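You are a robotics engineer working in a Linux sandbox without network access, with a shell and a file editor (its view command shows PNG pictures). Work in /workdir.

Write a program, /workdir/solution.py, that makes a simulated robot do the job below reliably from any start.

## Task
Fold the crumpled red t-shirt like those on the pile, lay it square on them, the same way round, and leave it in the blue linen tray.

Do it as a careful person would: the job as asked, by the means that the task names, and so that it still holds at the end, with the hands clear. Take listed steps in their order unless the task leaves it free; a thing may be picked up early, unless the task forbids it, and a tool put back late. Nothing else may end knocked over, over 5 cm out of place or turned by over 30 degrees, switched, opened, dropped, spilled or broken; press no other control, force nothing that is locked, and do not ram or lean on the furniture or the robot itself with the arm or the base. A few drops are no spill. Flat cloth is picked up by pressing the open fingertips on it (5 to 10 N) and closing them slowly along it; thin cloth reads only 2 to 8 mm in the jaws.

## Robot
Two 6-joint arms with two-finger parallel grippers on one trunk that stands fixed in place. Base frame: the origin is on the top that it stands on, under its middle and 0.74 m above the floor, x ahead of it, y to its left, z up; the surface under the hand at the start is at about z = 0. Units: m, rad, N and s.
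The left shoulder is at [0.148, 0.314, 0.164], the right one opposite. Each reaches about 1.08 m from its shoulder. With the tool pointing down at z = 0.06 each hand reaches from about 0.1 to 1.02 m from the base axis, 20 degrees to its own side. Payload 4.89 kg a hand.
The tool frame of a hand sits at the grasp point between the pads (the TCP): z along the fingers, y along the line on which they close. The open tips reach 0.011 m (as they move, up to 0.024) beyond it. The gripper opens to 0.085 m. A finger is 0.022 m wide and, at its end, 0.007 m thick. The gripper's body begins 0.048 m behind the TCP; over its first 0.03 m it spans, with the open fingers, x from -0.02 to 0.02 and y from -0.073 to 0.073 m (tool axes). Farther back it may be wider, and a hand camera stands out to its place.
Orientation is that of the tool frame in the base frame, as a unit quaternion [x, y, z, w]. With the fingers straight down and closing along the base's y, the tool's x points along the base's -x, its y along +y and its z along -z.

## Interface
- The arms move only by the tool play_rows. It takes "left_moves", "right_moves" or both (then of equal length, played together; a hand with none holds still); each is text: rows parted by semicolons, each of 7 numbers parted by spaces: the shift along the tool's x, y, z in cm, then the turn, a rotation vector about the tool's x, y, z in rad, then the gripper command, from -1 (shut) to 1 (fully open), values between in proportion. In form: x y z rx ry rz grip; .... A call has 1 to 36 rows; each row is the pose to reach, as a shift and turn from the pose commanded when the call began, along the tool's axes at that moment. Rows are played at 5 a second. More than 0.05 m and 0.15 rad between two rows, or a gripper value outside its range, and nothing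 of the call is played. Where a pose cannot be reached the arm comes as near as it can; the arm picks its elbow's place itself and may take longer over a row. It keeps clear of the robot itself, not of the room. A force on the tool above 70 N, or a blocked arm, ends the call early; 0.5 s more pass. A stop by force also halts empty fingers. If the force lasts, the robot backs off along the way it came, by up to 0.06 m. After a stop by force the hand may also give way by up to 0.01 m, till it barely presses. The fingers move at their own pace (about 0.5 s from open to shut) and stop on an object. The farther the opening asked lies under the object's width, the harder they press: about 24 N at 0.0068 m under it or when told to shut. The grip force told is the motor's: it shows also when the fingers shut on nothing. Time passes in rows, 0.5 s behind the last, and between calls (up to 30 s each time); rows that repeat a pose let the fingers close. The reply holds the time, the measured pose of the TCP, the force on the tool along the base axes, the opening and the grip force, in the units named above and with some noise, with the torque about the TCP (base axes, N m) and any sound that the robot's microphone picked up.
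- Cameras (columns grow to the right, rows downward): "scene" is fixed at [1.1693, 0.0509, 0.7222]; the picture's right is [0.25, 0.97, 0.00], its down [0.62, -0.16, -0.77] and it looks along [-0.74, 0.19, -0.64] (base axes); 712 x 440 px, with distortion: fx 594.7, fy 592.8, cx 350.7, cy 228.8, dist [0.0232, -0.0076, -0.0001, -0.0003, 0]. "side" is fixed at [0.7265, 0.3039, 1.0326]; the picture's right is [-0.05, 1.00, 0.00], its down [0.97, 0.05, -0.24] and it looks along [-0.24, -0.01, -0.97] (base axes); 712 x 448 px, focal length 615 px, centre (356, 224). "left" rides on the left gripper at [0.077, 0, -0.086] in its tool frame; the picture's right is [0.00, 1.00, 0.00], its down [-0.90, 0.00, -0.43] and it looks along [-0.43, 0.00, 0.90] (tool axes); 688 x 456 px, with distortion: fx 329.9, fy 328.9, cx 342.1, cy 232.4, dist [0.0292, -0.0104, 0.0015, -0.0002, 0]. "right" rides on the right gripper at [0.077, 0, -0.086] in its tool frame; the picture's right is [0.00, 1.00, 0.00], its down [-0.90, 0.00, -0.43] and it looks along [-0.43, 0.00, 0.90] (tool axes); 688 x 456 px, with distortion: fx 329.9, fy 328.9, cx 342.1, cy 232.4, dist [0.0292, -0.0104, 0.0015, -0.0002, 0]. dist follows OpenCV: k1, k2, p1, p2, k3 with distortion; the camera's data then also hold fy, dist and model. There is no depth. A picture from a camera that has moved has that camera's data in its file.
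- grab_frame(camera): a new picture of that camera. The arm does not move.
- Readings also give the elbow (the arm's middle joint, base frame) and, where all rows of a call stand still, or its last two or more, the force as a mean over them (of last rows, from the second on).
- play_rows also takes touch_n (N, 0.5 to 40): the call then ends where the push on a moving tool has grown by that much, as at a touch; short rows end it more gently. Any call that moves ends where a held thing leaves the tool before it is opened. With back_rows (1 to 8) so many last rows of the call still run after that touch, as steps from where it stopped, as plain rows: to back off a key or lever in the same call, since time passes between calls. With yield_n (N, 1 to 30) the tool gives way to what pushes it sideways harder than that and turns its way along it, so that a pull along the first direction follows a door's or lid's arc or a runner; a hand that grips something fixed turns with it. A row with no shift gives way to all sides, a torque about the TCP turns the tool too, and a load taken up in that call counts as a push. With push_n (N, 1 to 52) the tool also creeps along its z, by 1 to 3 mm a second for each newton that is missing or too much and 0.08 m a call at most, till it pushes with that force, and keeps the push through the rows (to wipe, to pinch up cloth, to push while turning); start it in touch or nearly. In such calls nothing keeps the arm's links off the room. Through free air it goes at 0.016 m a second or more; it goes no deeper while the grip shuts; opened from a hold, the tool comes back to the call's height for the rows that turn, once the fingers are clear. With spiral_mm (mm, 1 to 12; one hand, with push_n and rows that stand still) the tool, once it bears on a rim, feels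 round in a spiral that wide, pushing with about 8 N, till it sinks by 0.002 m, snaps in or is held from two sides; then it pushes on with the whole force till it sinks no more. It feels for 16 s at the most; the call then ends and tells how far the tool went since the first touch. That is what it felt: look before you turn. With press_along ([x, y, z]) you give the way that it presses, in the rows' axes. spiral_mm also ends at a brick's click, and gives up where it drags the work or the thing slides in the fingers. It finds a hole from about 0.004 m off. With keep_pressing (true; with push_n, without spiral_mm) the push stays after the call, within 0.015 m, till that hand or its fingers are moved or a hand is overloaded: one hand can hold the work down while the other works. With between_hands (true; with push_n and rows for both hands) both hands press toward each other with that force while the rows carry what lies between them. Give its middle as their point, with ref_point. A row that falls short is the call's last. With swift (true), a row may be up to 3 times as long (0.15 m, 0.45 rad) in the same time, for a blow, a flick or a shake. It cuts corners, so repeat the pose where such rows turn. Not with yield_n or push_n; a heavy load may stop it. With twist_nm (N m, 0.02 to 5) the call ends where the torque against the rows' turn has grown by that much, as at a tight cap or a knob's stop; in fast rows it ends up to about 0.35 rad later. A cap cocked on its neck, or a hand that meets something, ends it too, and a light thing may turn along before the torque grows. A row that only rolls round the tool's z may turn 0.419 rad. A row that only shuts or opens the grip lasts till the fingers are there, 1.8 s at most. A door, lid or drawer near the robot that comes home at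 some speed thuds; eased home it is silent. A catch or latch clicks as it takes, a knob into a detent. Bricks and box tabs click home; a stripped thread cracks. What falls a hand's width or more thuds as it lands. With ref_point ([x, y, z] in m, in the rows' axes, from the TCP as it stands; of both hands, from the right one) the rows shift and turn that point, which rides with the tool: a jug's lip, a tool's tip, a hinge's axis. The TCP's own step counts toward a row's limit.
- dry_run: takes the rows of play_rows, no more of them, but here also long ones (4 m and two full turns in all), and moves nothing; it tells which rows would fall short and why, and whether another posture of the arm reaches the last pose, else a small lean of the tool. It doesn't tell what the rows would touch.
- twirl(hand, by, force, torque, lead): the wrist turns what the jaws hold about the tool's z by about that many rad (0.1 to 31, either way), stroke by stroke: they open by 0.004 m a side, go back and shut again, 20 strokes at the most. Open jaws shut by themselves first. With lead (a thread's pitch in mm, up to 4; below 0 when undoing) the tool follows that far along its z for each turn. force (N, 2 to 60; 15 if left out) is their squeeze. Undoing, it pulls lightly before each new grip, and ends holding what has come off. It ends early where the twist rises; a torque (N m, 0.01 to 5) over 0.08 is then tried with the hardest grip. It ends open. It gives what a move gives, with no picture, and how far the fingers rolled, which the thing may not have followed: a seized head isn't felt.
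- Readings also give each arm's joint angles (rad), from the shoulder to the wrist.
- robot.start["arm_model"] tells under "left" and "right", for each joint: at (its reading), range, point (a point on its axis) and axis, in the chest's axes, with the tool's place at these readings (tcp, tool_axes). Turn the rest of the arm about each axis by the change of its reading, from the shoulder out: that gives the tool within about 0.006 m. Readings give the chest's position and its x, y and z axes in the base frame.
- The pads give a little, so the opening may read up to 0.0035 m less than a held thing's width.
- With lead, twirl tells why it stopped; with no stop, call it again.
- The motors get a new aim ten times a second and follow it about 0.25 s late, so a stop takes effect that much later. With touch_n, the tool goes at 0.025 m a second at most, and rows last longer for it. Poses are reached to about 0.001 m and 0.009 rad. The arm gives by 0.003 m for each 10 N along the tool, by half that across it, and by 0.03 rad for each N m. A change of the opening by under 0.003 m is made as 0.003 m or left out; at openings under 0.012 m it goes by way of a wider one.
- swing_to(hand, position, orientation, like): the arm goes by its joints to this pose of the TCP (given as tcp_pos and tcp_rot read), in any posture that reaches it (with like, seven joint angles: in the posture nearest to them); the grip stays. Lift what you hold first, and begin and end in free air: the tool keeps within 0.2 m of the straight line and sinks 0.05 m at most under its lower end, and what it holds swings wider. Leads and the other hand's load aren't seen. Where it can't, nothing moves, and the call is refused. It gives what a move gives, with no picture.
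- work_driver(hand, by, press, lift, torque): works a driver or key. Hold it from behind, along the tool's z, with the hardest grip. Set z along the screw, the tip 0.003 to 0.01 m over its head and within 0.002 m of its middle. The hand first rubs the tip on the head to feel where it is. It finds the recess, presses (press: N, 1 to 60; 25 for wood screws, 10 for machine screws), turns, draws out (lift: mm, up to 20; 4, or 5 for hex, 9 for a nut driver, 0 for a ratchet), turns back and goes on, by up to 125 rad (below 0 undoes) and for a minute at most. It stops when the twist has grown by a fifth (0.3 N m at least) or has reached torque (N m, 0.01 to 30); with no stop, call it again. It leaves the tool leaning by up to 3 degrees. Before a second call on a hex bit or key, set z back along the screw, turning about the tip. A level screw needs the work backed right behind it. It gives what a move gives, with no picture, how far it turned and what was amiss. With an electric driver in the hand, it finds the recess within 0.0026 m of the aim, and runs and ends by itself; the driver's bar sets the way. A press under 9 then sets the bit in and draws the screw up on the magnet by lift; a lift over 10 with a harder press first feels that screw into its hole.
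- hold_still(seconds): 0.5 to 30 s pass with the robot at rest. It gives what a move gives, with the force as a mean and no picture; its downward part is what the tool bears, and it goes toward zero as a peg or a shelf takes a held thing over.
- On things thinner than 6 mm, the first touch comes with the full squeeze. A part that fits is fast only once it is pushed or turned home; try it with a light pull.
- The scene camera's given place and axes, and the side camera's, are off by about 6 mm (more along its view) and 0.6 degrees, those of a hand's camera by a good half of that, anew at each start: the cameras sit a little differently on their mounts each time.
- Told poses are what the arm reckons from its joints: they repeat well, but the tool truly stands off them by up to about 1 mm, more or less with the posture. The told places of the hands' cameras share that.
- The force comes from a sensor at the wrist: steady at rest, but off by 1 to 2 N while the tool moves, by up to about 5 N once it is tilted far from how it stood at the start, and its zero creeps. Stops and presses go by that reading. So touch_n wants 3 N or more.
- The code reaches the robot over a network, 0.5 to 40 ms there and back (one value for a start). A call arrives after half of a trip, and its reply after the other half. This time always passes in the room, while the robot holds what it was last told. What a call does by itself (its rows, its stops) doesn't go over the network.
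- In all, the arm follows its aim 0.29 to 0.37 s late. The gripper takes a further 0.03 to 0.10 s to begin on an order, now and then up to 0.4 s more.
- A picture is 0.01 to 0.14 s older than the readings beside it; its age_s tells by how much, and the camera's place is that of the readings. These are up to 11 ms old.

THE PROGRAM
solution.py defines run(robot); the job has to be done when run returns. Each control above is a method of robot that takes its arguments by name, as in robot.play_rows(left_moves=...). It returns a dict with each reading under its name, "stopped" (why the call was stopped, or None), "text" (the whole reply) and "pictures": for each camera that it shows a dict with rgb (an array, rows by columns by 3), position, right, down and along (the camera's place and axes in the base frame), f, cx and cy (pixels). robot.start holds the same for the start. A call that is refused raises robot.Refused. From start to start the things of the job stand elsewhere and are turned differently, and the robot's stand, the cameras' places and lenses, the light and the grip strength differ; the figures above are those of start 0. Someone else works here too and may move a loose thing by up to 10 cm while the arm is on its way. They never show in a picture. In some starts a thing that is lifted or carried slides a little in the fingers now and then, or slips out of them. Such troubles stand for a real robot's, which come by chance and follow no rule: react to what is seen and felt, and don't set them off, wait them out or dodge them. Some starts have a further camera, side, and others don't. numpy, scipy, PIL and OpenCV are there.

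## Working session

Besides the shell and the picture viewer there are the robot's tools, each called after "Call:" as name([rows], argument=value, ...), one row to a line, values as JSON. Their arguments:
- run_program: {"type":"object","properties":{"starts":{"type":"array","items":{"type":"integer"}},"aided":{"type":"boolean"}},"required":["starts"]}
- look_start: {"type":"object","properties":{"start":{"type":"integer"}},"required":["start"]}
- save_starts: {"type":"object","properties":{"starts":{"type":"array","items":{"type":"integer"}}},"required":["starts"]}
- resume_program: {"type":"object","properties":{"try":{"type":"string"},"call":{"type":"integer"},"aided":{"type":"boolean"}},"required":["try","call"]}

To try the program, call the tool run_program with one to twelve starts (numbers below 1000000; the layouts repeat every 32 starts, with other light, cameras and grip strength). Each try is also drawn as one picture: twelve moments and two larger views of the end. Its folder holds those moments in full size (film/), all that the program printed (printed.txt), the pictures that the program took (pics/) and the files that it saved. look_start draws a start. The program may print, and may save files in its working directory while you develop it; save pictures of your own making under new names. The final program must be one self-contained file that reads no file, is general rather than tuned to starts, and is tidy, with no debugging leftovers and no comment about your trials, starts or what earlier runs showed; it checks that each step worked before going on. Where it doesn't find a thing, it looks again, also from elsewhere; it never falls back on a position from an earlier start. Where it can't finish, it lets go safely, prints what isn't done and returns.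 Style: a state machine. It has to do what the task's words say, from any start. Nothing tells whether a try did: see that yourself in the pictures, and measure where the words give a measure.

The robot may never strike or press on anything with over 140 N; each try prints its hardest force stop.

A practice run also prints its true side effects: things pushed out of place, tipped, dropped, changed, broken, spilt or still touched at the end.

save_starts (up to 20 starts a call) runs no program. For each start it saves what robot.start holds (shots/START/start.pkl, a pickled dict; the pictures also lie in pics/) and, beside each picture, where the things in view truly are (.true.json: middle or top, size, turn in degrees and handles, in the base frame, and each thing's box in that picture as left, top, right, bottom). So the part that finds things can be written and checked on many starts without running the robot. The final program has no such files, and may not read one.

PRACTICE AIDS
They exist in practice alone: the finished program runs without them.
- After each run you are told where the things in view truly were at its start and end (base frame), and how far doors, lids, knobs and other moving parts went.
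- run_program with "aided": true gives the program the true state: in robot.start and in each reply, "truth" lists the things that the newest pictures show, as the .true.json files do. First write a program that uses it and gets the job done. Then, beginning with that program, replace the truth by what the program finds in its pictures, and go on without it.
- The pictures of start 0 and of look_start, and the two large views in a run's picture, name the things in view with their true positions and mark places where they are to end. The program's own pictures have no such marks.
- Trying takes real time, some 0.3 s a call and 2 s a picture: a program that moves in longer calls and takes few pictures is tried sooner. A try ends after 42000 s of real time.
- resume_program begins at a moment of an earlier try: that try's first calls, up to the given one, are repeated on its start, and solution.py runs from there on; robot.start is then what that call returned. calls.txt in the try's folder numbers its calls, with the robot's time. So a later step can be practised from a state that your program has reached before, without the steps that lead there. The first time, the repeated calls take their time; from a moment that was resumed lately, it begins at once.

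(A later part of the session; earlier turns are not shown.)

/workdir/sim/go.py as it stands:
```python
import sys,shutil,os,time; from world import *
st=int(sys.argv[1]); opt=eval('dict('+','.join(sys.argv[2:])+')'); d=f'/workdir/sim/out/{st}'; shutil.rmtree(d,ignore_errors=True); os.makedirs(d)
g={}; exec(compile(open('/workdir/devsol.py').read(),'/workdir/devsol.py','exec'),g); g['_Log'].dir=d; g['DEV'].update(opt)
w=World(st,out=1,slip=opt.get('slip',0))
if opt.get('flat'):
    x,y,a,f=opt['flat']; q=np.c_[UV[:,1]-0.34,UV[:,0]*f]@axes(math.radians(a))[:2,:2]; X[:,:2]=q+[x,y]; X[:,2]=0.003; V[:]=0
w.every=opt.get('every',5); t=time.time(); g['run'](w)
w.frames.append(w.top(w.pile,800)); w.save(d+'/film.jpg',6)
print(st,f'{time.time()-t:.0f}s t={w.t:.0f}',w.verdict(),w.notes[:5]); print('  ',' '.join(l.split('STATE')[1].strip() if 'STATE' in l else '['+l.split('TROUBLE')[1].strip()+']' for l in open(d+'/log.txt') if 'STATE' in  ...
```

```bash
cd /workdir && sed -n 380,704p src_v1/c_job.py; cat src/dev.py
```

```text
        except NoWay:
            return False
        finally:
            self.room.tray = tray
        return True

    def pinch_and_carry(self, approach, carry):
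        self.arms.follow(approach)
        self.arms.pinch(HANDS)
        self.arms.follow(carry)
        self.arms.release()

    def stretch(self, limit):
        """Moves the hands apart until the cloth between them is taut; returns their distance."""
        points = {hand: self.arms.point(hand) for hand in HANDS}
        line = points["left"] - points["right"]
        wide = spaced((points["left"] + points["right"])[:2] / 2, bearing(line), limit, points["left"][2])
        self.arms.follow(self.arms.plan([pair_step(0.05, **wide)])[1][0], touch_n=4)
        return length(self.arms.point("left") - self.arms.point("right"))

    def lay(self, options):
        """Lays the hanging shirt out in the first of some placements that the arms can serve."""
        points = {hand: self.arms.point(hand) for hand in HANDS}
        for _, layout, frame in sorted(options, key=lambda option: option[0])[:25]:
            try:
                leg = self.arms.plan(lay_steps(points, layout, frame))[1][0]
            except NoWay:
                continue
            self.arms.follow(leg)
            self.laid = np.array([self.arms.point(hand)[:2] for hand in HANDS])
            self.expected = frame.world(layout.cover.mean(0))
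            self.arms.release()
            return
        raise NoWay("there is no room to lay the shirt out")

    def folding_goal(self, frames):
        return np.minimum(*[fold_effort(frames, side, self.room, self.dock) for side in (-1, 1)])

    def open_goal(self, frames):
        """The cost of a place where the shirt is only spread: its corners should lie where hands can take them."""
        sides = [[frames.world(grasp_place((kind, side))) for kind in ("hem", "sleeve")] for side in (1, -1)]
        return 6 + sum(np.minimum(effort(*pair) + sum(ramp(self.room.free(p), 0.05, 0.015) for p in pair), 4)
                       for pair in sides)

    def move_tray(self, target):
        """Pushes the tray with the left hand's fingertips until its middle is at a place."""
        for _ in range(5):
            views = self.see_tray()
            tray = self.room.tray
            error = tray.local(target)
            if np.abs(error).max() < 0.022:
                return views
            axis = int(np.abs(error).argmax())
            approach, sink, push = self.first_way(push_ways(tray, axis, error[axis]), period=2 * PI,
                                                  room=self.room.for_pushing())
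            self.arms.follow(approach)
            if self.arms.follow(sink, touch_n=6):
                self.arms.go(Step(SLOW, {"left": self.arms.here("left", self.arms.backward("left", 0.12))}),
                             room=self.room.for_pushing())
                continue
            self.arms.follow(push)
            self.room.tray = tray.moved(np.eye(2)[axis] * error[axis])
        raise Trouble("the tray does not go where it is pushed")

    # ------------------------------------------------------------ states

    def survey(self):
        """Finds the table, the tray and the pile."""
        views = self.look_around(np.array([0.45, 0.05]), 0.72, 0.24)
        try:
            self.room.tray = find_tray(views)[0]
        except Trouble:
            views += self.look_around(np.array([0.3, 0.3])) + self.look_around(np.array([0.6, -0.2]))
            self.room.tray = find_tray(views)[0]
        above = self.see_tray()
        self.pile = find_pile(above, self.room.tray)
        self.room.tray = self.home = Frame(self.room.tray.origin, wrap(2 * self.room.tray.angle, 2 * self.pile.angle) / 2)
        self.room.table, self.room.table_half = find_table(views + above, self.home)
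        docks = [self.home.moved([0, -shift]) for shift in np.arange(0, 0.4, 0.02)]
        self.dock = next((dock for dock in docks if drape_effort(dock) < 1), docks[-1])
        try:
            self.expected = Cloth(views + above, self.room).centre
        except Trouble:
            pass
        return self.make_room

    def make_room(self):
        """Pushes the tray back if the table is too small to fold the shirt beside it."""
        tray, choices = self.room.tray, []
        layout = flat_layout({"left": ("hem", -1), "right": ("sleeve", -1)})
        for back in (0, 0.3, 0.35, 0.4):
            self.room.tray = self.home.moved([-back, 0])
            if not back or self.room.on_table(self.room.tray.world([-0.1, 0])) > 0:
                found = placements(layout, self.room, self.folding_goal)
                choices.append((found[0][0] + 10 * back if found else 99 - back, back))
        self.room.tray = tray
        self.parking = self.home.world([-min(choices)[1], 0])
        if length(tray.origin - self.parking) > 0.05:
            self.move_tray(self.parking)
        return self.assess

    def assess(self):
        """Looks how the shirt lies and chooses what to do with it."""
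        cloth = self.see_cloth()
        laid, self.laid = self.laid, None
        self.shirt, likeness = cloth.match(OUTLINE, np.arange(12) * PI / 6) if cloth.area > 0.2 else (None, 0)
        if likeness > (0.8 if laid is None or self.holds[-1] == "diagonal" else 0.7):
            self.corners = {name: cloth.grasp_near(self.shirt.world(place), self.shirt.angle + way, 0.12)
                            for name, (place, way) in CORNERS.items()}
            flat = likeness > 0.87 and cloth.shortfall(self.shirt, BODY[np.abs(BODY[:, 1]) < SIDE_FOLD]) < 0.025
            if flat and not cloth.face_up:
                for self.side in sorted((-1, 1), key=lambda side: fold_effort(self.shirt, side, self.room, self.dock)):
                    if self.can_fold(self.side):
                        return self.fold_side
        else:
            self.corners = cloth.as_laid(laid) if laid is not None else {}
        return self.spread if len(self.corners) > 1 else self.pull_out

    def pull_out(self):
        """Pinches a tip of the heap and lifts it."""
        if self.cloth.area < 0.12:
            self.see_cloth(0.5, 0.13)
        tips = [(self.cloth.grasp_near(tip, way, 0.01), way) for tip, way in self.cloth.tips()]
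        tips = [(place, way) for place, way in tips if self.room.free(place) > 0.01]
        for (place, way), hand in itertools.product(tips[self.misses % 3:] + tips, HANDS):
            down = [Step(speed, {hand: Aim([*place, z], way, AJAR, BOTH_TIPS_DOWN)})
                    for speed, z in [(FAST, 0.15), (0.25, 0.03), (0.08, 0.003)]]
            down[0].aims[OTHER[hand]] = rest_aim(OTHER[hand])
            rise = [Step(CARRY, {hand: Aim([*(place + self.cloth.centre) / 2, 0.3], way, SHUT)})]
            try:
                approach, rise = self.arms.plan(down, rise, twists=(0, -0.5, 0.5, -1, 1))[1]
            except NoWay:
                continue
            self.arms.follow(approach)
            self.arms.pinch([hand])
            self.holder, self.trailings = hand, 0
            self.arms.follow(rise)
            return self.trail
        raise NoWay("no tip of the shirt is in reach")

    def trail(self):
        """Hangs the shirt from one hand and trails it on the table, so that its lowest corner ends farthest off."""
        arms, hand = self.arms, self.holder
        for line in trail_lines(hand, self.room):
            yaw = bearing(line.world([0.3, 0]) - BASES[hand][:2])
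            steps = [Step(CARRY, {hand: Aim([*line.world([x, 0]), z], yaw, SHUT)}, pause)
                     for x, z, pause in [(-0.08, 0.82, 0.6), (0.3, 0.52, 0), (0.6, 0.3, 0), (0.7, 0.27, 0)]]
            steps[0].aims[OTHER[hand]] = rest_aim(OTHER[hand])
            try:
                leg = arms.plan(steps, twists=(0, -0.8, 0.8, PI / 2), loose=[hand])[1][0]
            except NoWay:
                continue
            arms.follow(leg)
            self.line = line
            self.trailings += 1
            return self.take_far_end
        raise NoWay("there is no room to trail the shirt")

    def take_far_end(self):
        """Takes the trailing end with the free hand and stretches the shirt between the hands."""
        arms, line, hand = self.arms, self.line, OTHER[self.holder]
        cloth = Cloth(self.look({hand: line.world([0.16, 0])}, 0.6, keep=[self.holder]), self.room)
        tip = cloth.rim[(cloth.rim @ line.x).argmin()]
        if sample(cloth.clear, tip - 0.02 * line.x) < 0.5:
            raise Trouble("the shirt's far end is not in sight")
        held = {self.holder: arms.point(self.holder), hand: np.array([*cloth.grasp_near(tip, line.angle + PI, 0.01), 0])}
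        span = min(length(held["left"] - held["right"]) + 0.05, 0.74)
        hopeful = span > 0.6 or self.trailings > 2
        down = [Step(step.speed, {hand: step.aims[hand]}) for step in descent(held)]
        hang = swing(held, spaced(HANG_PLACE, PI / 2, span if hopeful else 0.3, 0), [(0.3, 0.38), (1, 0.62)])
        approach, hang = arms.plan(down, hang, twists=(0, -0.8, 0.8, PI / 2), loose=[self.holder])[1]
        arms.follow(approach)
        arms.pinch([hand])
        arms.follow(hang)
        if hopeful:
            self.span = self.stretch(0.82) - 0.025
            if self.span > DIAGONAL or self.trailings > 2:
                return self.lay_open
            arms.go(pair_step(CARRY, **spaced(HANG_PLACE, PI / 2, 0.3, 0.7)))
        arms.release([self.holder], rise=0)
        self.holder = hand
        return self.trail

    def lay_open(self):
        """Lays the shirt down from the two corners by which it is stretched."""
        def goal(frames):
            sides = [(frames.world([0, y * self.span / 2]), frames.world([-0.45, y * 0.12])) for y in (-1, 1)]
            return sum(3 * np.minimum(ramp(self.room.free(far), 0.05, -0.05) + either_way((end, far)) / 2, 2)
                       for end, far in sides)

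        self.holds.append("diagonal")
        self.lay([(cost, layout, frame) for layout in rough_layouts(self.span)
                  for cost, frame in placements(layout, self.room, goal)])
        return self.assess

    def spread(self):
        """Takes the shirt by the hem or by one side and draws it flat, on its face where it can be folded."""
        cloth, arms = self.cloth, self.arms
        places = {name: p for name, p in self.corners.items() if p is not None and self.room.free(p) > 0.008}
        options = []
        for names, mirror in itertools.product(itertools.permutations(places, 2), (1, -1)):
            (kind, side), (other_kind, other_side) = names
            hold = "side" if side == other_side else "hem" if kind == other_kind == "hem" else None
            points = dict(zip(HANDS, (places[name] for name in names)))
            cost = effort(**points) + 3 * self.holds[-2:].count(hold)
            if hold and cost < np.inf:
                layout = flat_layout({hand: (kind, side * mirror) for hand, (kind, side) in zip(HANDS, names)})
                found = placements(layout, self.room, self.folding_goal) if cloth.face_up == (mirror < 0) else []
                found = found or [(c + 10, f) for c, f in placements(layout, self.room, self.open_goal)]
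                options += [(cost + c + 0.1 * rank, hold, points, layout, found)
                            for rank, (c, _) in enumerate(found[:1])]
        for _, hold, points, layout, found in sorted(options, key=lambda option: option[0]):
            span = length(layout.ends["left"] - layout.ends["right"])
            hanging = spaced(HANG_PLACE, PI / 2, min(span, length(points["left"] - points["right"])) - 0.02, 0)
            hang = swing(points, hanging, [(0.3, 0.3), (1, layout.depth + 0.1)])
            for _, frame in found[:12:3]:
                try:
                    approach, hang, _ = arms.plan(descent(points), hang, lay_steps(hanging, layout, frame),
                                                  twists=(0, -0.7, 0.7, PI / 2))[1]
                except NoWay:
                    continue
                arms.follow(approach)
                arms.pinch(HANDS)
                arms.follow(hang)
                self.holds.append(hold)
                taut = self.stretch(span + 0.06)
                if taut < span:
                    middle = sum(layout.ends.values()) / 2
                    layout = layout._replace(ends={hand: middle + (end - middle) * (taut - 0.01) / span
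                                                   for hand, end in layout.ends.items()})
                self.lay([(cost, layout, frame) for cost, frame in found])
                return self.assess
        return self.pull_out

    def fold_side(self):
        """Folds one sleeve and side in over the back."""
        self.pinch_and_carry(*self.plan_side_fold(self.side))
        return self.fold_across

    def fold_across(self):
        """Brings the hem up to the shoulders."""
        cloth, side = self.see_cloth(), self.side
        self.shirt, likeness = cloth.match(folded_outline(side, 0), [self.shirt.angle])
        if likeness < 0.88:
            raise Trouble("the side is not folded in neatly")
        shirt = self.shirt
        top = 0.55 + max(cloth.edge(shirt, (0.55, y), (1, 0)) for y in (-0.065, 0.065))
        edge = side * cloth.edge(shirt, (0.05, 0), (0, side))
        places = []
        for y in (edge - side * INSET, hem_places(side)[1, 1]):
            places.append(np.array([0.12 - cloth.edge(shirt, (0.12, y), (-1, 0)) + INSET, y]))
        self.pinch_and_carry(*self.plan_cross_fold(places, top - 2 * PILE_HALF[0]))
        self.expected = shirt.world([0.49, -side * 0.08])
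        return self.measure

    def measure(self):
        """Checks the half folded shirt and finds the ends of its folded side."""
        cloth, side = self.see_cloth(0.55, 0.13), self.side
        self.shirt, likeness = cloth.match(folded_outline(side, CROSS_FOLD), [self.shirt.angle])
        shirt = self.shirt
        top = 0.55 + max(cloth.edge(shirt, (0.55, y), (1, 0)) for y in (-0.065, 0.065))
        folds = [0.45 - cloth.edge(shirt, (0.45, y), (-1, 0)) for y in (side * 0.1, -side * 0.1)]
        if likeness < 0.8:
            raise Trouble("the hem is not folded up neatly")
        ends = [top - 0.085, folds[0] + 0.018]
        widths = [cloth.edge(shirt, (x, 0), (0, side)) for x in (ends[0], ends[1] + 0.02)]
        self.grasps = [shirt.world([x, side * (width - 0.012)]) for x, width in zip(ends, widths)]
        self.beyond = top - ends[0] - (ends[1] - np.mean(folds))
        return self.fetch_tray

    def fetch_tray(self):
        """Brings the tray to where both hands can reach across it."""
        self.pile = find_pile(self.move_tray(self.dock.origin), self.room.tray)
        return self.drape

    def drape(self):
        """Lifts the shirt by its folded side and lets it down on the pile."""
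        self.pinch_and_carry(*self.plan_drape(self.grasps, self.side, self.pile, self.beyond))
        return self.check

    def check(self):
        """Looks whether the shirt lies square on the pile."""
        self.look({"left": self.pile.origin}, 0.6)
        return self.finish

    def finish(self):
        """Puts the tray back and takes the hands away."""
        if length(self.room.tray.origin - self.home.origin) > 0.022:
            self.move_tray(self.home.origin)
        self.arms.go(Step(FAST, {hand: rest_aim(hand) for hand in HANDS}), period=2 * PI)
        return None

    def recover(self):
        """Puts down what the hands still hold and begins again with a look."""
        arms = self.arms
        self.misses += 1
        self.laid = None
        if arms.holding and max(arms.point(hand)[2] for hand in arms.holding) > 0.15:
            hand = max(arms.holding, key=lambda h: arms.point(h)[2])
            free = OTHER[hand]
            arms.release([free], rise=0)
            cost = reach_effort(hand, PLACES.origin, 0.6) - 20 * self.room.free(PLACES.origin)
            self.expected = PLACES.origin[cost.argmin()]
            route = [(*arms.point(hand)[:2], 0.6), (*self.expected, 0.65), (*self.expected, 0.16)]
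            steps = [Step(CARRY, {hand: Aim(point, arms.pose[hand][YAW], SHUT)}) for point in route]
            steps[0].aims[free] = rest_aim(free)
            arms.go(*steps)
        arms.release()
        return self.make_room if self.room.table is not None else self.survey


def run(robot):
    job = Job(robot)
    state = job.survey
    for _ in range(80):
        try:
            state = state()
        except Trouble as trouble:
            print(f"{state.__name__}: {trouble}")
            if job.misses >= 12:
                break
            state = job.recover
        if state is None:
            return
    print("not done: the shirt is not folded on the pile")


# ================================================================ development wrapper
import time as _time, pickle as _pickle, os as _os, traceback as _tb
DEV = dict(stop=None, resume=None, max_miss=1, states=30)
class _Log:
    f=None; n=0; t0=_time.time(); dir='.'; robot=None; calls=0; clock=0
def _say(*a):
    m=' '.join(str(x) for x in a)
    if _Log.f is None: _Log.f=open(_Log.dir+'/log.txt','a')
    _Log.f.write(f'{_time.time()-_Log.t0:5.0f}s t={_Log.clock:5.1f} #{_Log.calls} {m}\n'); _Log.f.flush()
def _r(v,n=3): return np.round(np.asarray(v,float),n).tolist()
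def _fr(f): return f'({f.origin[0]:.3f},{f.origin[1]:.3f},{math.degrees(f.angle):.1f})'
class _Spy:
    def __init__(s,r): s.r=r; s.start=r.start; s.Refused=r.Refused
    def __getattr__(s,name):
        def call(**k):
            o=getattr(s.r,name)(**k); _Log.calls+=1; _Log.clock=o.get('clock',_Log.clock)
            if name!='grab_frame':
                m=name[:4]+' '+','.join(a for a in k if 'moves' not in a and a!='swift')
                for h in HANDS: m+=f" | {_r(o[h+'_tcp_pos'])} F{_r(o[h+'_force'],1)} g{o[h+'_finger_gap']}"
                if o['stopped']: m+=' STOP '+o['stopped'][:80]
                for l in o['text'].split('\n'):
                    if 'reach' in l or 'sound' in l or 'heard' in l: m+='\n      ! '+l[:220]
                _say(' ',m)
                if DEV.get('film') and name=='play_rows' and min(o['left_finger_gap'],o['right_finger_gap'])<0.02 and 'push_n' not in k:
                    f=s.r.grab_frame(camera='scene'); _Log.calls+=1; cv2.imwrite(f"{_Log.dir}/c{_Log.calls:03d}_{_last.get('state','')}.jpg",(255*(f['pictures']['scene']['rgb'][:,:,::-1]/255.)**0.7).astype(np.uint8),[1,85])
            for t in o.get('truth',None) or []:
                if name=='grab_frame' and t['name']=='red staff t-shirt' and 'neck' in t and t['neck']!=getattr(s,'neck',0): s.neck=t['neck']; _say('    truth open',t['lies_open'],'neck',t['neck'],'own',t['own_corners'],'top',t['top_z'])
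            return o
        return call
def _px(p): return ((np.asarray(p)[...,:2]-CORNER)/CELL)[...,::-1].round().astype(np.int32)
_last={}
def _show(tag,views=None,z=0.006,lines=(),dots=(),mask=None):
    views=views or _last['views']; im=np.zeros((*GRID.shape[:2],3),np.float32); n=np.zeros(GRID.shape[:2],np.float32)
    for v in views: c,k=v.from_above(z); im+=c*k[...,None]; n+=k
    im=(np.clip(im/np.maximum(n,1)[...,None]*0.9,0,1)**0.75*255).astype(np.uint8)
    if mask is not None: cv2.drawContours(im,cv2.findContours(mask.astype(np.uint8),0,1)[0],-1,(255,255,0),1)
    for l in lines: cv2.polylines(im,[_px(l)],True,(0,255,255),1)
    for d in dots:
        if d is not None: cv2.circle(im,tuple(map(int,_px(d))),3,(0,255,0),-1)
    im=np.ascontiguousarray(im[::-1,::-1][70:520,100:660]); cv2.putText(im,tag,(4,16),0,0.55,(255,128,0),2); _Log.n+=1
    cv2.imwrite(f'{_Log.dir}/d{_Log.n:02d}_{tag.split()[0]}.jpg',im[:,:,::-1],[1,88])
def _wrap(owner,name,after):
    f=getattr(owner,name) if not isinstance(owner,dict) else owner[name]
    def g(*a,**k):
        o=f(*a,**k); after(o,*a,**k); return o
    g.__name__=name
    if isinstance(owner,dict): owner[name]=g
    else: setattr(owner,name,g)
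def _cloth(o,s,views,room): _last.update(views=list(views),cloth=s,room=room,lines=[],dots=[],tag=''); _say(f'  cloth area {s.area:.3f} hidden {s.hidden:.4f} up {s.face_up} at {_r(s.centre)}')
def _match(o,s,outline,angles): _last['lines'].append(o[0].world(outline)); _last['tag']+=f' {o[1]:.2f}'; _say(f'  match {_fr(o[0])} iou {o[1]:.3f}')
def _laid(o,s,ends): _last['dots']+=list(o.values()); _say('  as_laid',{k:v is not None and _r(v) for k,v in o.items()})
def _flush(tag):
    if _last.get('cloth') is not None and _last.get('tag') is not None:
        r=_last['room']; _show(tag+_last['tag'],lines=_last['lines']+[r.table.world(box(r.table_half)),r.tray.world(box(TRAY_HALF))],dots=_last['dots'],mask=_last['cloth'].mask); _last['tag']=None
def _pinch(s,hands,*a,**k):
    if _last.get('dots') is not None: _last['dots']+=[s.point(h) for h in hands]
    _flush(_last.get('state','')); return _pinch0(s,hands,*a,**k)
_pinch0=Arms.pinch; Arms.pinch=_pinch
_c0=Cloth.__init__
def _c1(s,*a): _flush(_last.get('state','')) if _last.get('lines') else None; _c0(s,*a); _cloth(None,s,*a)
Cloth.__init__=_c1
def _tagged(f):
    def g(*a,**k):
        if _last.get('tag') is None: _last['tag']=''
        return f(*a,**k)
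    return g
def _dbl(o,s,ends):
    _say(f'  doubled iou {o[0]:.3f} pleats {o[3]:.3f}')
    if o[1] is not None: _last['tag']+=f' d{o[0]:.2f}'; q=o[1].local(np.vstack([np.linspace(a,b,8) for a,b in zip(OUTLINE,np.roll(OUTLINE,-1,0))])); q[:,1]=np.maximum(abs(q[:,1])-o[3],0); _last['lines']=[o[2].world(q)]
_wrap(Cloth,'doubled',_tagged(_dbl)); _wrap(Cloth,'match',_tagged(_match)); _wrap(Cloth,'as_laid',_laid)
_wrap(Cloth,'align',_tagged(lambda o,s,f,p:(_last['lines'].append(o[0].world(p)),_say(f'  align {_fr(o[0])} mm',np.nan_to_num(o[1]*1000,nan=-1).round().astype(int).tolist())))); _wrap(Cloth,'edge',lambda o,s,f,p,w:_say(f'  edge from {_r(p)} way {w}: {o:.3f}'))
_wrap(globals(),'find_tray',lambda o,v:_say('  tray',_fr(o[0]),f'seen {o[1]:.2f}'))
_wrap(globals(),'find_pile',lambda o,v,t:(_say('  pile',_fr(o)),_show('pile',v,PILE_TOP,[o.world(PILE_OUTLINE)])))
_wrap(globals(),'find_table',lambda o,v,t:(_say('  table',_fr(o[0]),_r(o[1])),_show('table',v,0,[o[0].world(box(o[1])),t.world(box(TRAY_HALF))])))
_wrap(Job,'look',lambda o,*a,**k:_last.update(seen=o))
def run(robot):
    robot=_Spy(robot); job=Job(robot); state=job.survey
    if DEV['resume']:
        c=np.array(robot.start['left_tcp_pos']+robot.start['right_tcp_pos']); import glob
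        S=[_pickle.load(open(f,'rb')) for p in DEV['resume'] for f in glob.glob(p)]; S=min(S,key=lambda d:np.abs(d['at']-c).max())
        F=lambda v:Frame(*v[1:]) if isinstance(v,tuple) and v[:1]==('F',) else v
        job.__dict__.update({k:F(v) for k,v in S['job'].items()}); job.room.__dict__.update({k:F(v) for k,v in S['room'].items()})
        job.arms.pose=S['pose']; job.arms.holding=S['holding']; job.arms.read(robot.start); state=getattr(job,S['state']); _Log.calls=S['calls']
        if S['cloth']: job.cloth=Cloth.__new__(Cloth); job.cloth.__dict__.update(S['cloth']); job.cloth.evidence=1.0*job.cloth.mask-job.cloth.clear
    DEV.get('setup',lambda j:None)(job)
    for _ in range(DEV['states']):
        name=state.__name__; _say('STATE',name); _last['state']=name
        P=lambda d:{k:('F',v.origin,v.angle) if isinstance(v,Frame) else v for k,v in d.items() if k not in('robot','room','arms','cloth')}
        o=job.arms.reply
        _pickle.dump(dict(at=np.array(list(o['left_tcp_pos'])+list(o['right_tcp_pos'])),job=P(job.__dict__),room=P(job.room.__dict__),pose=job.arms.pose,holding=job.arms.holding,state=name,calls=_Log.calls,
                          cloth=job.cloth and {k:v for k,v in job.cloth.__dict__.items() if k!='evidence'}),open(f'{_Log.dir}/s{_Log.calls:03d}_{name}.pkl','wb'))
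        if name==DEV['stop'] or _Log.clock>DEV.get('tmax',1e9) and name in('pull_out','trail','spread','recover'): break
        try:
            state=state()
            if name=='check': _show('check',_last['seen'],0.06,[job.pile.world(PILE_OUTLINE)])
        except Trouble as t:
            _say('TROUBLE',name,t)
            if job.misses>=DEV['max_miss']: break
            state=job.recover
        except Exception: _say(_tb.format_exc()); break
        if state is None: break
    _flush('end'); _say('END'); _Log.f.close(); _Log.f=None
```

```bash
cd /workdir && sed -n 290,362p src/c_job.py; cat tools/pl.py; cat tools/st.sh; cat sim/many.sh; ls sim runs runs/008_start7 runs/008_start22
```

```text
            views = self.look({"left": self.room.tray.origin}, height)
            tray, seen = find_tray(views)
            self.room.tray = Frame(tray.origin, wrap(2 * tray.angle, 2 * self.room.tray.angle) / 2)
            if seen > 0.95:
                break
        return views

    # ------------------------------------------------------------ handling

    def first_way(self, ways, **options):
        """The cheapest of some ways to make a move, each given as legs of steps."""
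        best = (np.inf,)
        for legs in ways:
            try:
                cost, planned = self.arms.plan(*legs, **options)
            except NoWay:
                continue
            if cost < best[0]:
                best = cost, planned
        if len(best) == 1:
            raise NoWay("the arms cannot make the move")
        return best[1]

    def stretch(self, limit):
        """Moves the hands apart until the cloth between them is taut; returns their distance."""
        points = {hand: self.arms.point(hand) for hand in HANDS}
        line = points["left"] - points["right"]
        wide = spaced((points["left"] + points["right"])[:2] / 2, bearing(line), limit, points["left"][2])
        self.arms.follow(self.arms.plan([pair_step(0.05, **wide)])[1][0], touch_n=4)
        return length(self.arms.point("left") - self.arms.point("right"))

    def lay(self, options, middle, twists=(0.0,)):
        """Takes the shirt, unless it is held, and lays it out by the cheapest option that the arms can serve."""
        arms = self.arms
        for option in sorted(options, key=lambda option: option.cost)[:16]:
            points = lifted(option.points, 0.003) if option.points else {hand: arms.point(hand) for hand in HANDS}
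            legs = [descent(points)] * bool(option.points) + [*lay_legs(points, middle, option.layout, option.frame)]
            try:
                *approach, carry, let_down, let_go = arms.plan(*legs, twists=twists)[1]
            except NoWay:
                continue
            if approach:
                arms.follow(approach[0])
                arms.pinch(HANDS)
            arms.follow(carry)
            arms.follow(let_down)
            self.shirt, self.expected = option.frame, option.frame.world(option.layout.cover.mean(0))
            self.laid = np.array([arms.point(hand)[:2] for hand in HANDS])
            self.holds.append(option.hold)
            arms.holding.clear()
            arms.follow(let_go)
            return True
        return False

    def move_tray(self, target):
        """Pushes the tray with the left hand's fingertips until its middle is at a place."""
        gap = 0.014
        for _ in range(6):
            views = self.see_tray()
            tray = self.room.tray
            error = tray.local(target)
            if np.abs(error).max() < 0.022:
                return views
            axis = int(np.abs(error).argmax())
            approach, sink, push = self.first_way(push_ways(tray, axis, error[axis], gap), period=2 * PI,
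                                                  room=self.room.for_pushing())
            self.arms.follow(approach)
            if self.arms.follow(sink, touch_n=6):
                gap += 0.006 if self.arms.point("left")[2] < TRAY_RIM else -0.006
                self.arms.go(Step(SLOW, {"left": self.arms.here("left", self.arms.backward("left", 0.12))}),
                             room=self.room.for_pushing())
                continue
            self.arms.follow(push)
import sys,time; sys.path.insert(0,'/workdir/tools'); from replay import *; from rooms import *
import json,os
g=load(); ims=[]; G=type('G',(),g)
def put(j,tag,opts,outline,strip=False):
    im=draw(g,j,tag+(f' {opts[0].cost:.1f}' if opts else ' -'))
    if opts:
        o=opts[0]; F=o.frame; cv2.polylines(im,[px(F.world(outline))],True,(0,0,200),2)
        for h,cc in(('left',(0,200,0)),('right',(0,140,255))):
            P=px([F.world(p[h]) for _,p in o.layout.stages]); cv2.polylines(im,[P],False,cc,1); cv2.circle(im,tuple(map(int,P[-1])),3,cc,-1)
        if strip: d,c=j.docks(F); cv2.polylines(im,[px(d[c.argmin()].world(g['box'](g['TRAY_HALF'])))],True,(200,60,0),1)
    ims.append(cv2.resize(im,None,fx=0.72,fy=0.72,interpolation=cv2.INTER_AREA))
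for st in map(int,sys.argv[1:]):
    j=job_for(g,st); j.span=0.76; t=time.time()
    put(j,f'{st} diag',sorted([o for L in g['rough_layouts'](0.76) for o in g['placements'](L,j.room,j.diagonal_goal)],key=lambda o:o.cost),np.array([[0,.38],[0,-.38],[-.42,-.12],[-.42,.12]]))
    for nm,c in [('hemR+',{'right':('hem',1),'left':('sleeve',1)}),('hemL-',{'left':('hem',-1),'right':('sleeve',-1)}),('hemL+',{'left':('hem',1),'right':('sleeve',1)}),('hemR-',{'right':('hem',-1),'left':('sleeve',-1)})]:
        s=c['left'][1]; put(j,nm,g['placements'](g['flat_layout'](c),j.room,lambda f:j.tuck_goal(f,[-s])),g['OUTLINE'])
    for hands,side in [(H[::-1],-1),(H,1)]:
        put(j,f'tuck hem{hands[0][0]} {side}',g['placements'](g['tuck_layout'](hands,side,0.585),j.room,j.strip_goal),g['STRIP'],True)
    print(st,round(time.time()-t,1),end='; ')
show(ims,7)
#!/bin/sh
for d in "$@"; do echo "== $d"; grep "STATE\|TROUBLE\|Trace\|Error" $d/log.txt | sed 's/.* t= *\([0-9]*\)\.[0-9] #\([0-9]*\) STATE \(.*\)/\3(\1,#\2)/; s/.*TROUBLE \(.*\)/[\1]/' | tr '\n' ' '; echo; done
#!/bin/sh
# many.sh "opts" starts...
cd /workdir/sim; o=$1; shift; export OMP_NUM_THREADS=1 OPENBLAS_NUM_THREADS=1
printf '%s\n' "$@" | xargs -P2 -I{} sh -c "python3 go.py {} $o > /tmp/o{} 2>&1"; for s in "$@"; do cut -c1-700 /tmp/o$s; done
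runs:
003_start18
004_start13
004_start18
004_start8
005_start0
005_start1
005_start12
005_start13
005_start17
005_start18
005_start2
005_start25
005_start26
005_start3
005_start7
005_start8
006_start1
006_start13
006_start22
006_start4
007_start0
007_start1
007_start13
007_start22
008_start0
008_start1
008_start22
008_start7

runs/008_start22:
c015_pull_out.jpg
c017_trail.jpg
c019_take_far_end.jpg
c022_take_far_end.jpg
c025_take_far_end.jpg
c027_take_far_end.jpg
c029_lay_open.jpg
c037_spread.jpg
c039_spread.jpg
c041_spread.jpg
c049_spread.jpg
c051_spread.jpg
c053_spread.jpg
c061_fold_side.jpg
c069_fold_across.jpg
c084_drape.jpg
c086_drape.jpg
calls.txt
d01_pile.jpg
d02_table.jpg
d03_pull_out.jpg
d04_take_far_end.jpg
d05_spread.jpg
d06_spread.jpg
d07_fold_side.jpg
d08_fold_across.jpg
d09_pile.jpg
d10_drape.jpg
d11_check.jpg
film.png
log.txt
printed.txt
s000_survey.pkl
s005_assess.pkl
s005_make_room.pkl
s008_pull_out.pkl
s015_trail.pkl
s017_take_far_end.pkl
s027_lay_open.pkl
s030_assess.pkl
s033_spread.pkl
s042_assess.pkl
s045_spread.pkl
s054_assess.pkl
s057_fold_side.pkl
s062_fold_across.pkl
s070_measure.pkl
s073_fetch_tray.pkl
s080_drape.pkl
s087_check.pkl
s089_finish.pkl
solution.py

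runs/008_start7:
c015_pull_out.jpg
c017_trail.jpg
c019_take_far_end.jpg
c022_take_far_end.jpg
c025_take_far_end.jpg
c027_take_far_end.jpg
c029_lay_open.jpg
c037_pull_out.jpg
c039_trail.jpg
c041_take_far_end.jpg
c044_take_far_end.jpg
c047_take_far_end.jpg
c049_take_far_end.jpg
c051_lay_open.jpg
c059_spread.jpg
c061_spread.jpg
c063_spread.jpg
c071_spread.jpg
c073_spread.jpg
c075_spread.jpg
c083_fold_side.jpg
c091_fold_across.jpg
c111_drape.jpg
c113_drape.jpg
calls.txt
d01_pile.jpg
d02_table.jpg
d03_pull_out.jpg
d04_take_far_end.jpg
d05_pull_out.jpg
d06_take_far_end.jpg
d07_spread.jpg
d08_spread.jpg
d09_fold_side.jpg
d10_fold_across.jpg
d11_pile.jpg
d12_drape.jpg
d13_check.jpg
film.png
log.txt
printed.txt
s000_survey.pkl
s005_assess.pkl
s005_make_room.pkl
s008_pull_out.pkl
s015_trail.pkl
s017_take_far_end.pkl
s027_lay_open.pkl
s030_assess.pkl
s033_pull_out.pkl
s037_trail.pkl
s039_take_far_end.pkl
s049_lay_open.pkl
s052_assess.pkl
s055_spread.pkl
s064_assess.pkl
s067_spread.pkl
s076_assess.pkl
s079_fold_side.pkl
s084_fold_across.pkl
s092_measure.pkl
s095_fetch_tray.pkl
s107_drape.pkl
s114_check.pkl
s116_finish.pkl
s125_recover.pkl
solution.py

sim:
cloth.py
go.py
heaps
jit.py
many.sh
out
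t1.py
t2.py
t3.py
t4.py
t5.py
world.py
```

```bash
cd /workdir && tools/st.sh runs/008_start7 runs/008_start22 | cut -c1-220
```

```text
== runs/008_start7
survey(0,#0) make_room(4,#5) assess(4,#5) pull_out(8,#8) trail(22,#15) take_far_end(29,#17) lay_open(48,#27) assess(57,#30) pull_out(60,#33) trail(70,#37) take_far_end(77,#39) lay_open(93,#49) assess(101,#52) spread(104,
== runs/008_start22
survey(0,#0) make_room(4,#5) assess(4,#5) pull_out(8,#8) trail(22,#15) take_far_end(30,#17) lay_open(47,#27) assess(56,#30) spread(60,#33) assess(86,#42) spread(89,#45) assess(113,#54) fold_side(116,#57) fold_across(136,
```

```bash
cd /workdir && rm -f view/o.jpg; cat tools/dm.py; python3 tools/dm.py 4 1800 runs/008_start7/d07* runs/008_start7/d08* runs/008_start7/d09* runs/008_start7/d10* runs/008_start7/d12* runs/008_start7/d13* runs/008_start22/d05* runs/008_start22/d06* runs/008_start22/d07* runs/008_start22/d08* runs/008_start22/d10* runs/008_start22/d11*
```

```text
import sys,glob,cv2,numpy as np
# dm.py cols width files...  montage without gamma
import os; sys.argv=sys.argv[:3]+[f for f in sys.argv[3:] if os.path.exists(f)]
cols,w=int(sys.argv[1]),int(sys.argv[2]); ims=[cv2.imread(f) for f in sys.argv[3:]]; h=int(w*ims[0].shape[0]/ims[0].shape[1])
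ims=[cv2.resize(i,(w,h),interpolation=cv2.INTER_AREA) for i in ims]
for i,f in zip(ims,sys.argv[3:]): cv2.putText(i,f.split('/')[-2].split('start')[-1]+' '+f.split('/')[-1][:3],(3,h-5),0,0.42,(0,255,255),1)
ims+=[ims[0]*0]*(-len(ims)%cols)
cv2.imwrite('/workdir/view/o.jpg',np.vstack([np.hstack(ims[i:i+cols]) for i in range(0,len(ims),cols)]),[1,88])
```

View /workdir/view/o.jpg

```text
read_image /workdir/view/o.jpg failed: ret.returncode=1, ret.stderr=b'convert: the picture is 7200x4338 pixels; each side may be at most 4096\n'
```

```bash
cd /workdir && rm -f view/o.jpg; python3 tools/dm.py 4 480 runs/008_start7/d07* runs/008_start7/d08* runs/008_start7/d09* runs/008_start7/d10* runs/008_start7/d12* runs/008_start7/d13* runs/008_start22/d05* runs/008_start22/d06* runs/008_start22/d07* runs/008_start22/d08* runs/008_start22/d10* runs/008_start22/d11*
```

```text
(no output)
```

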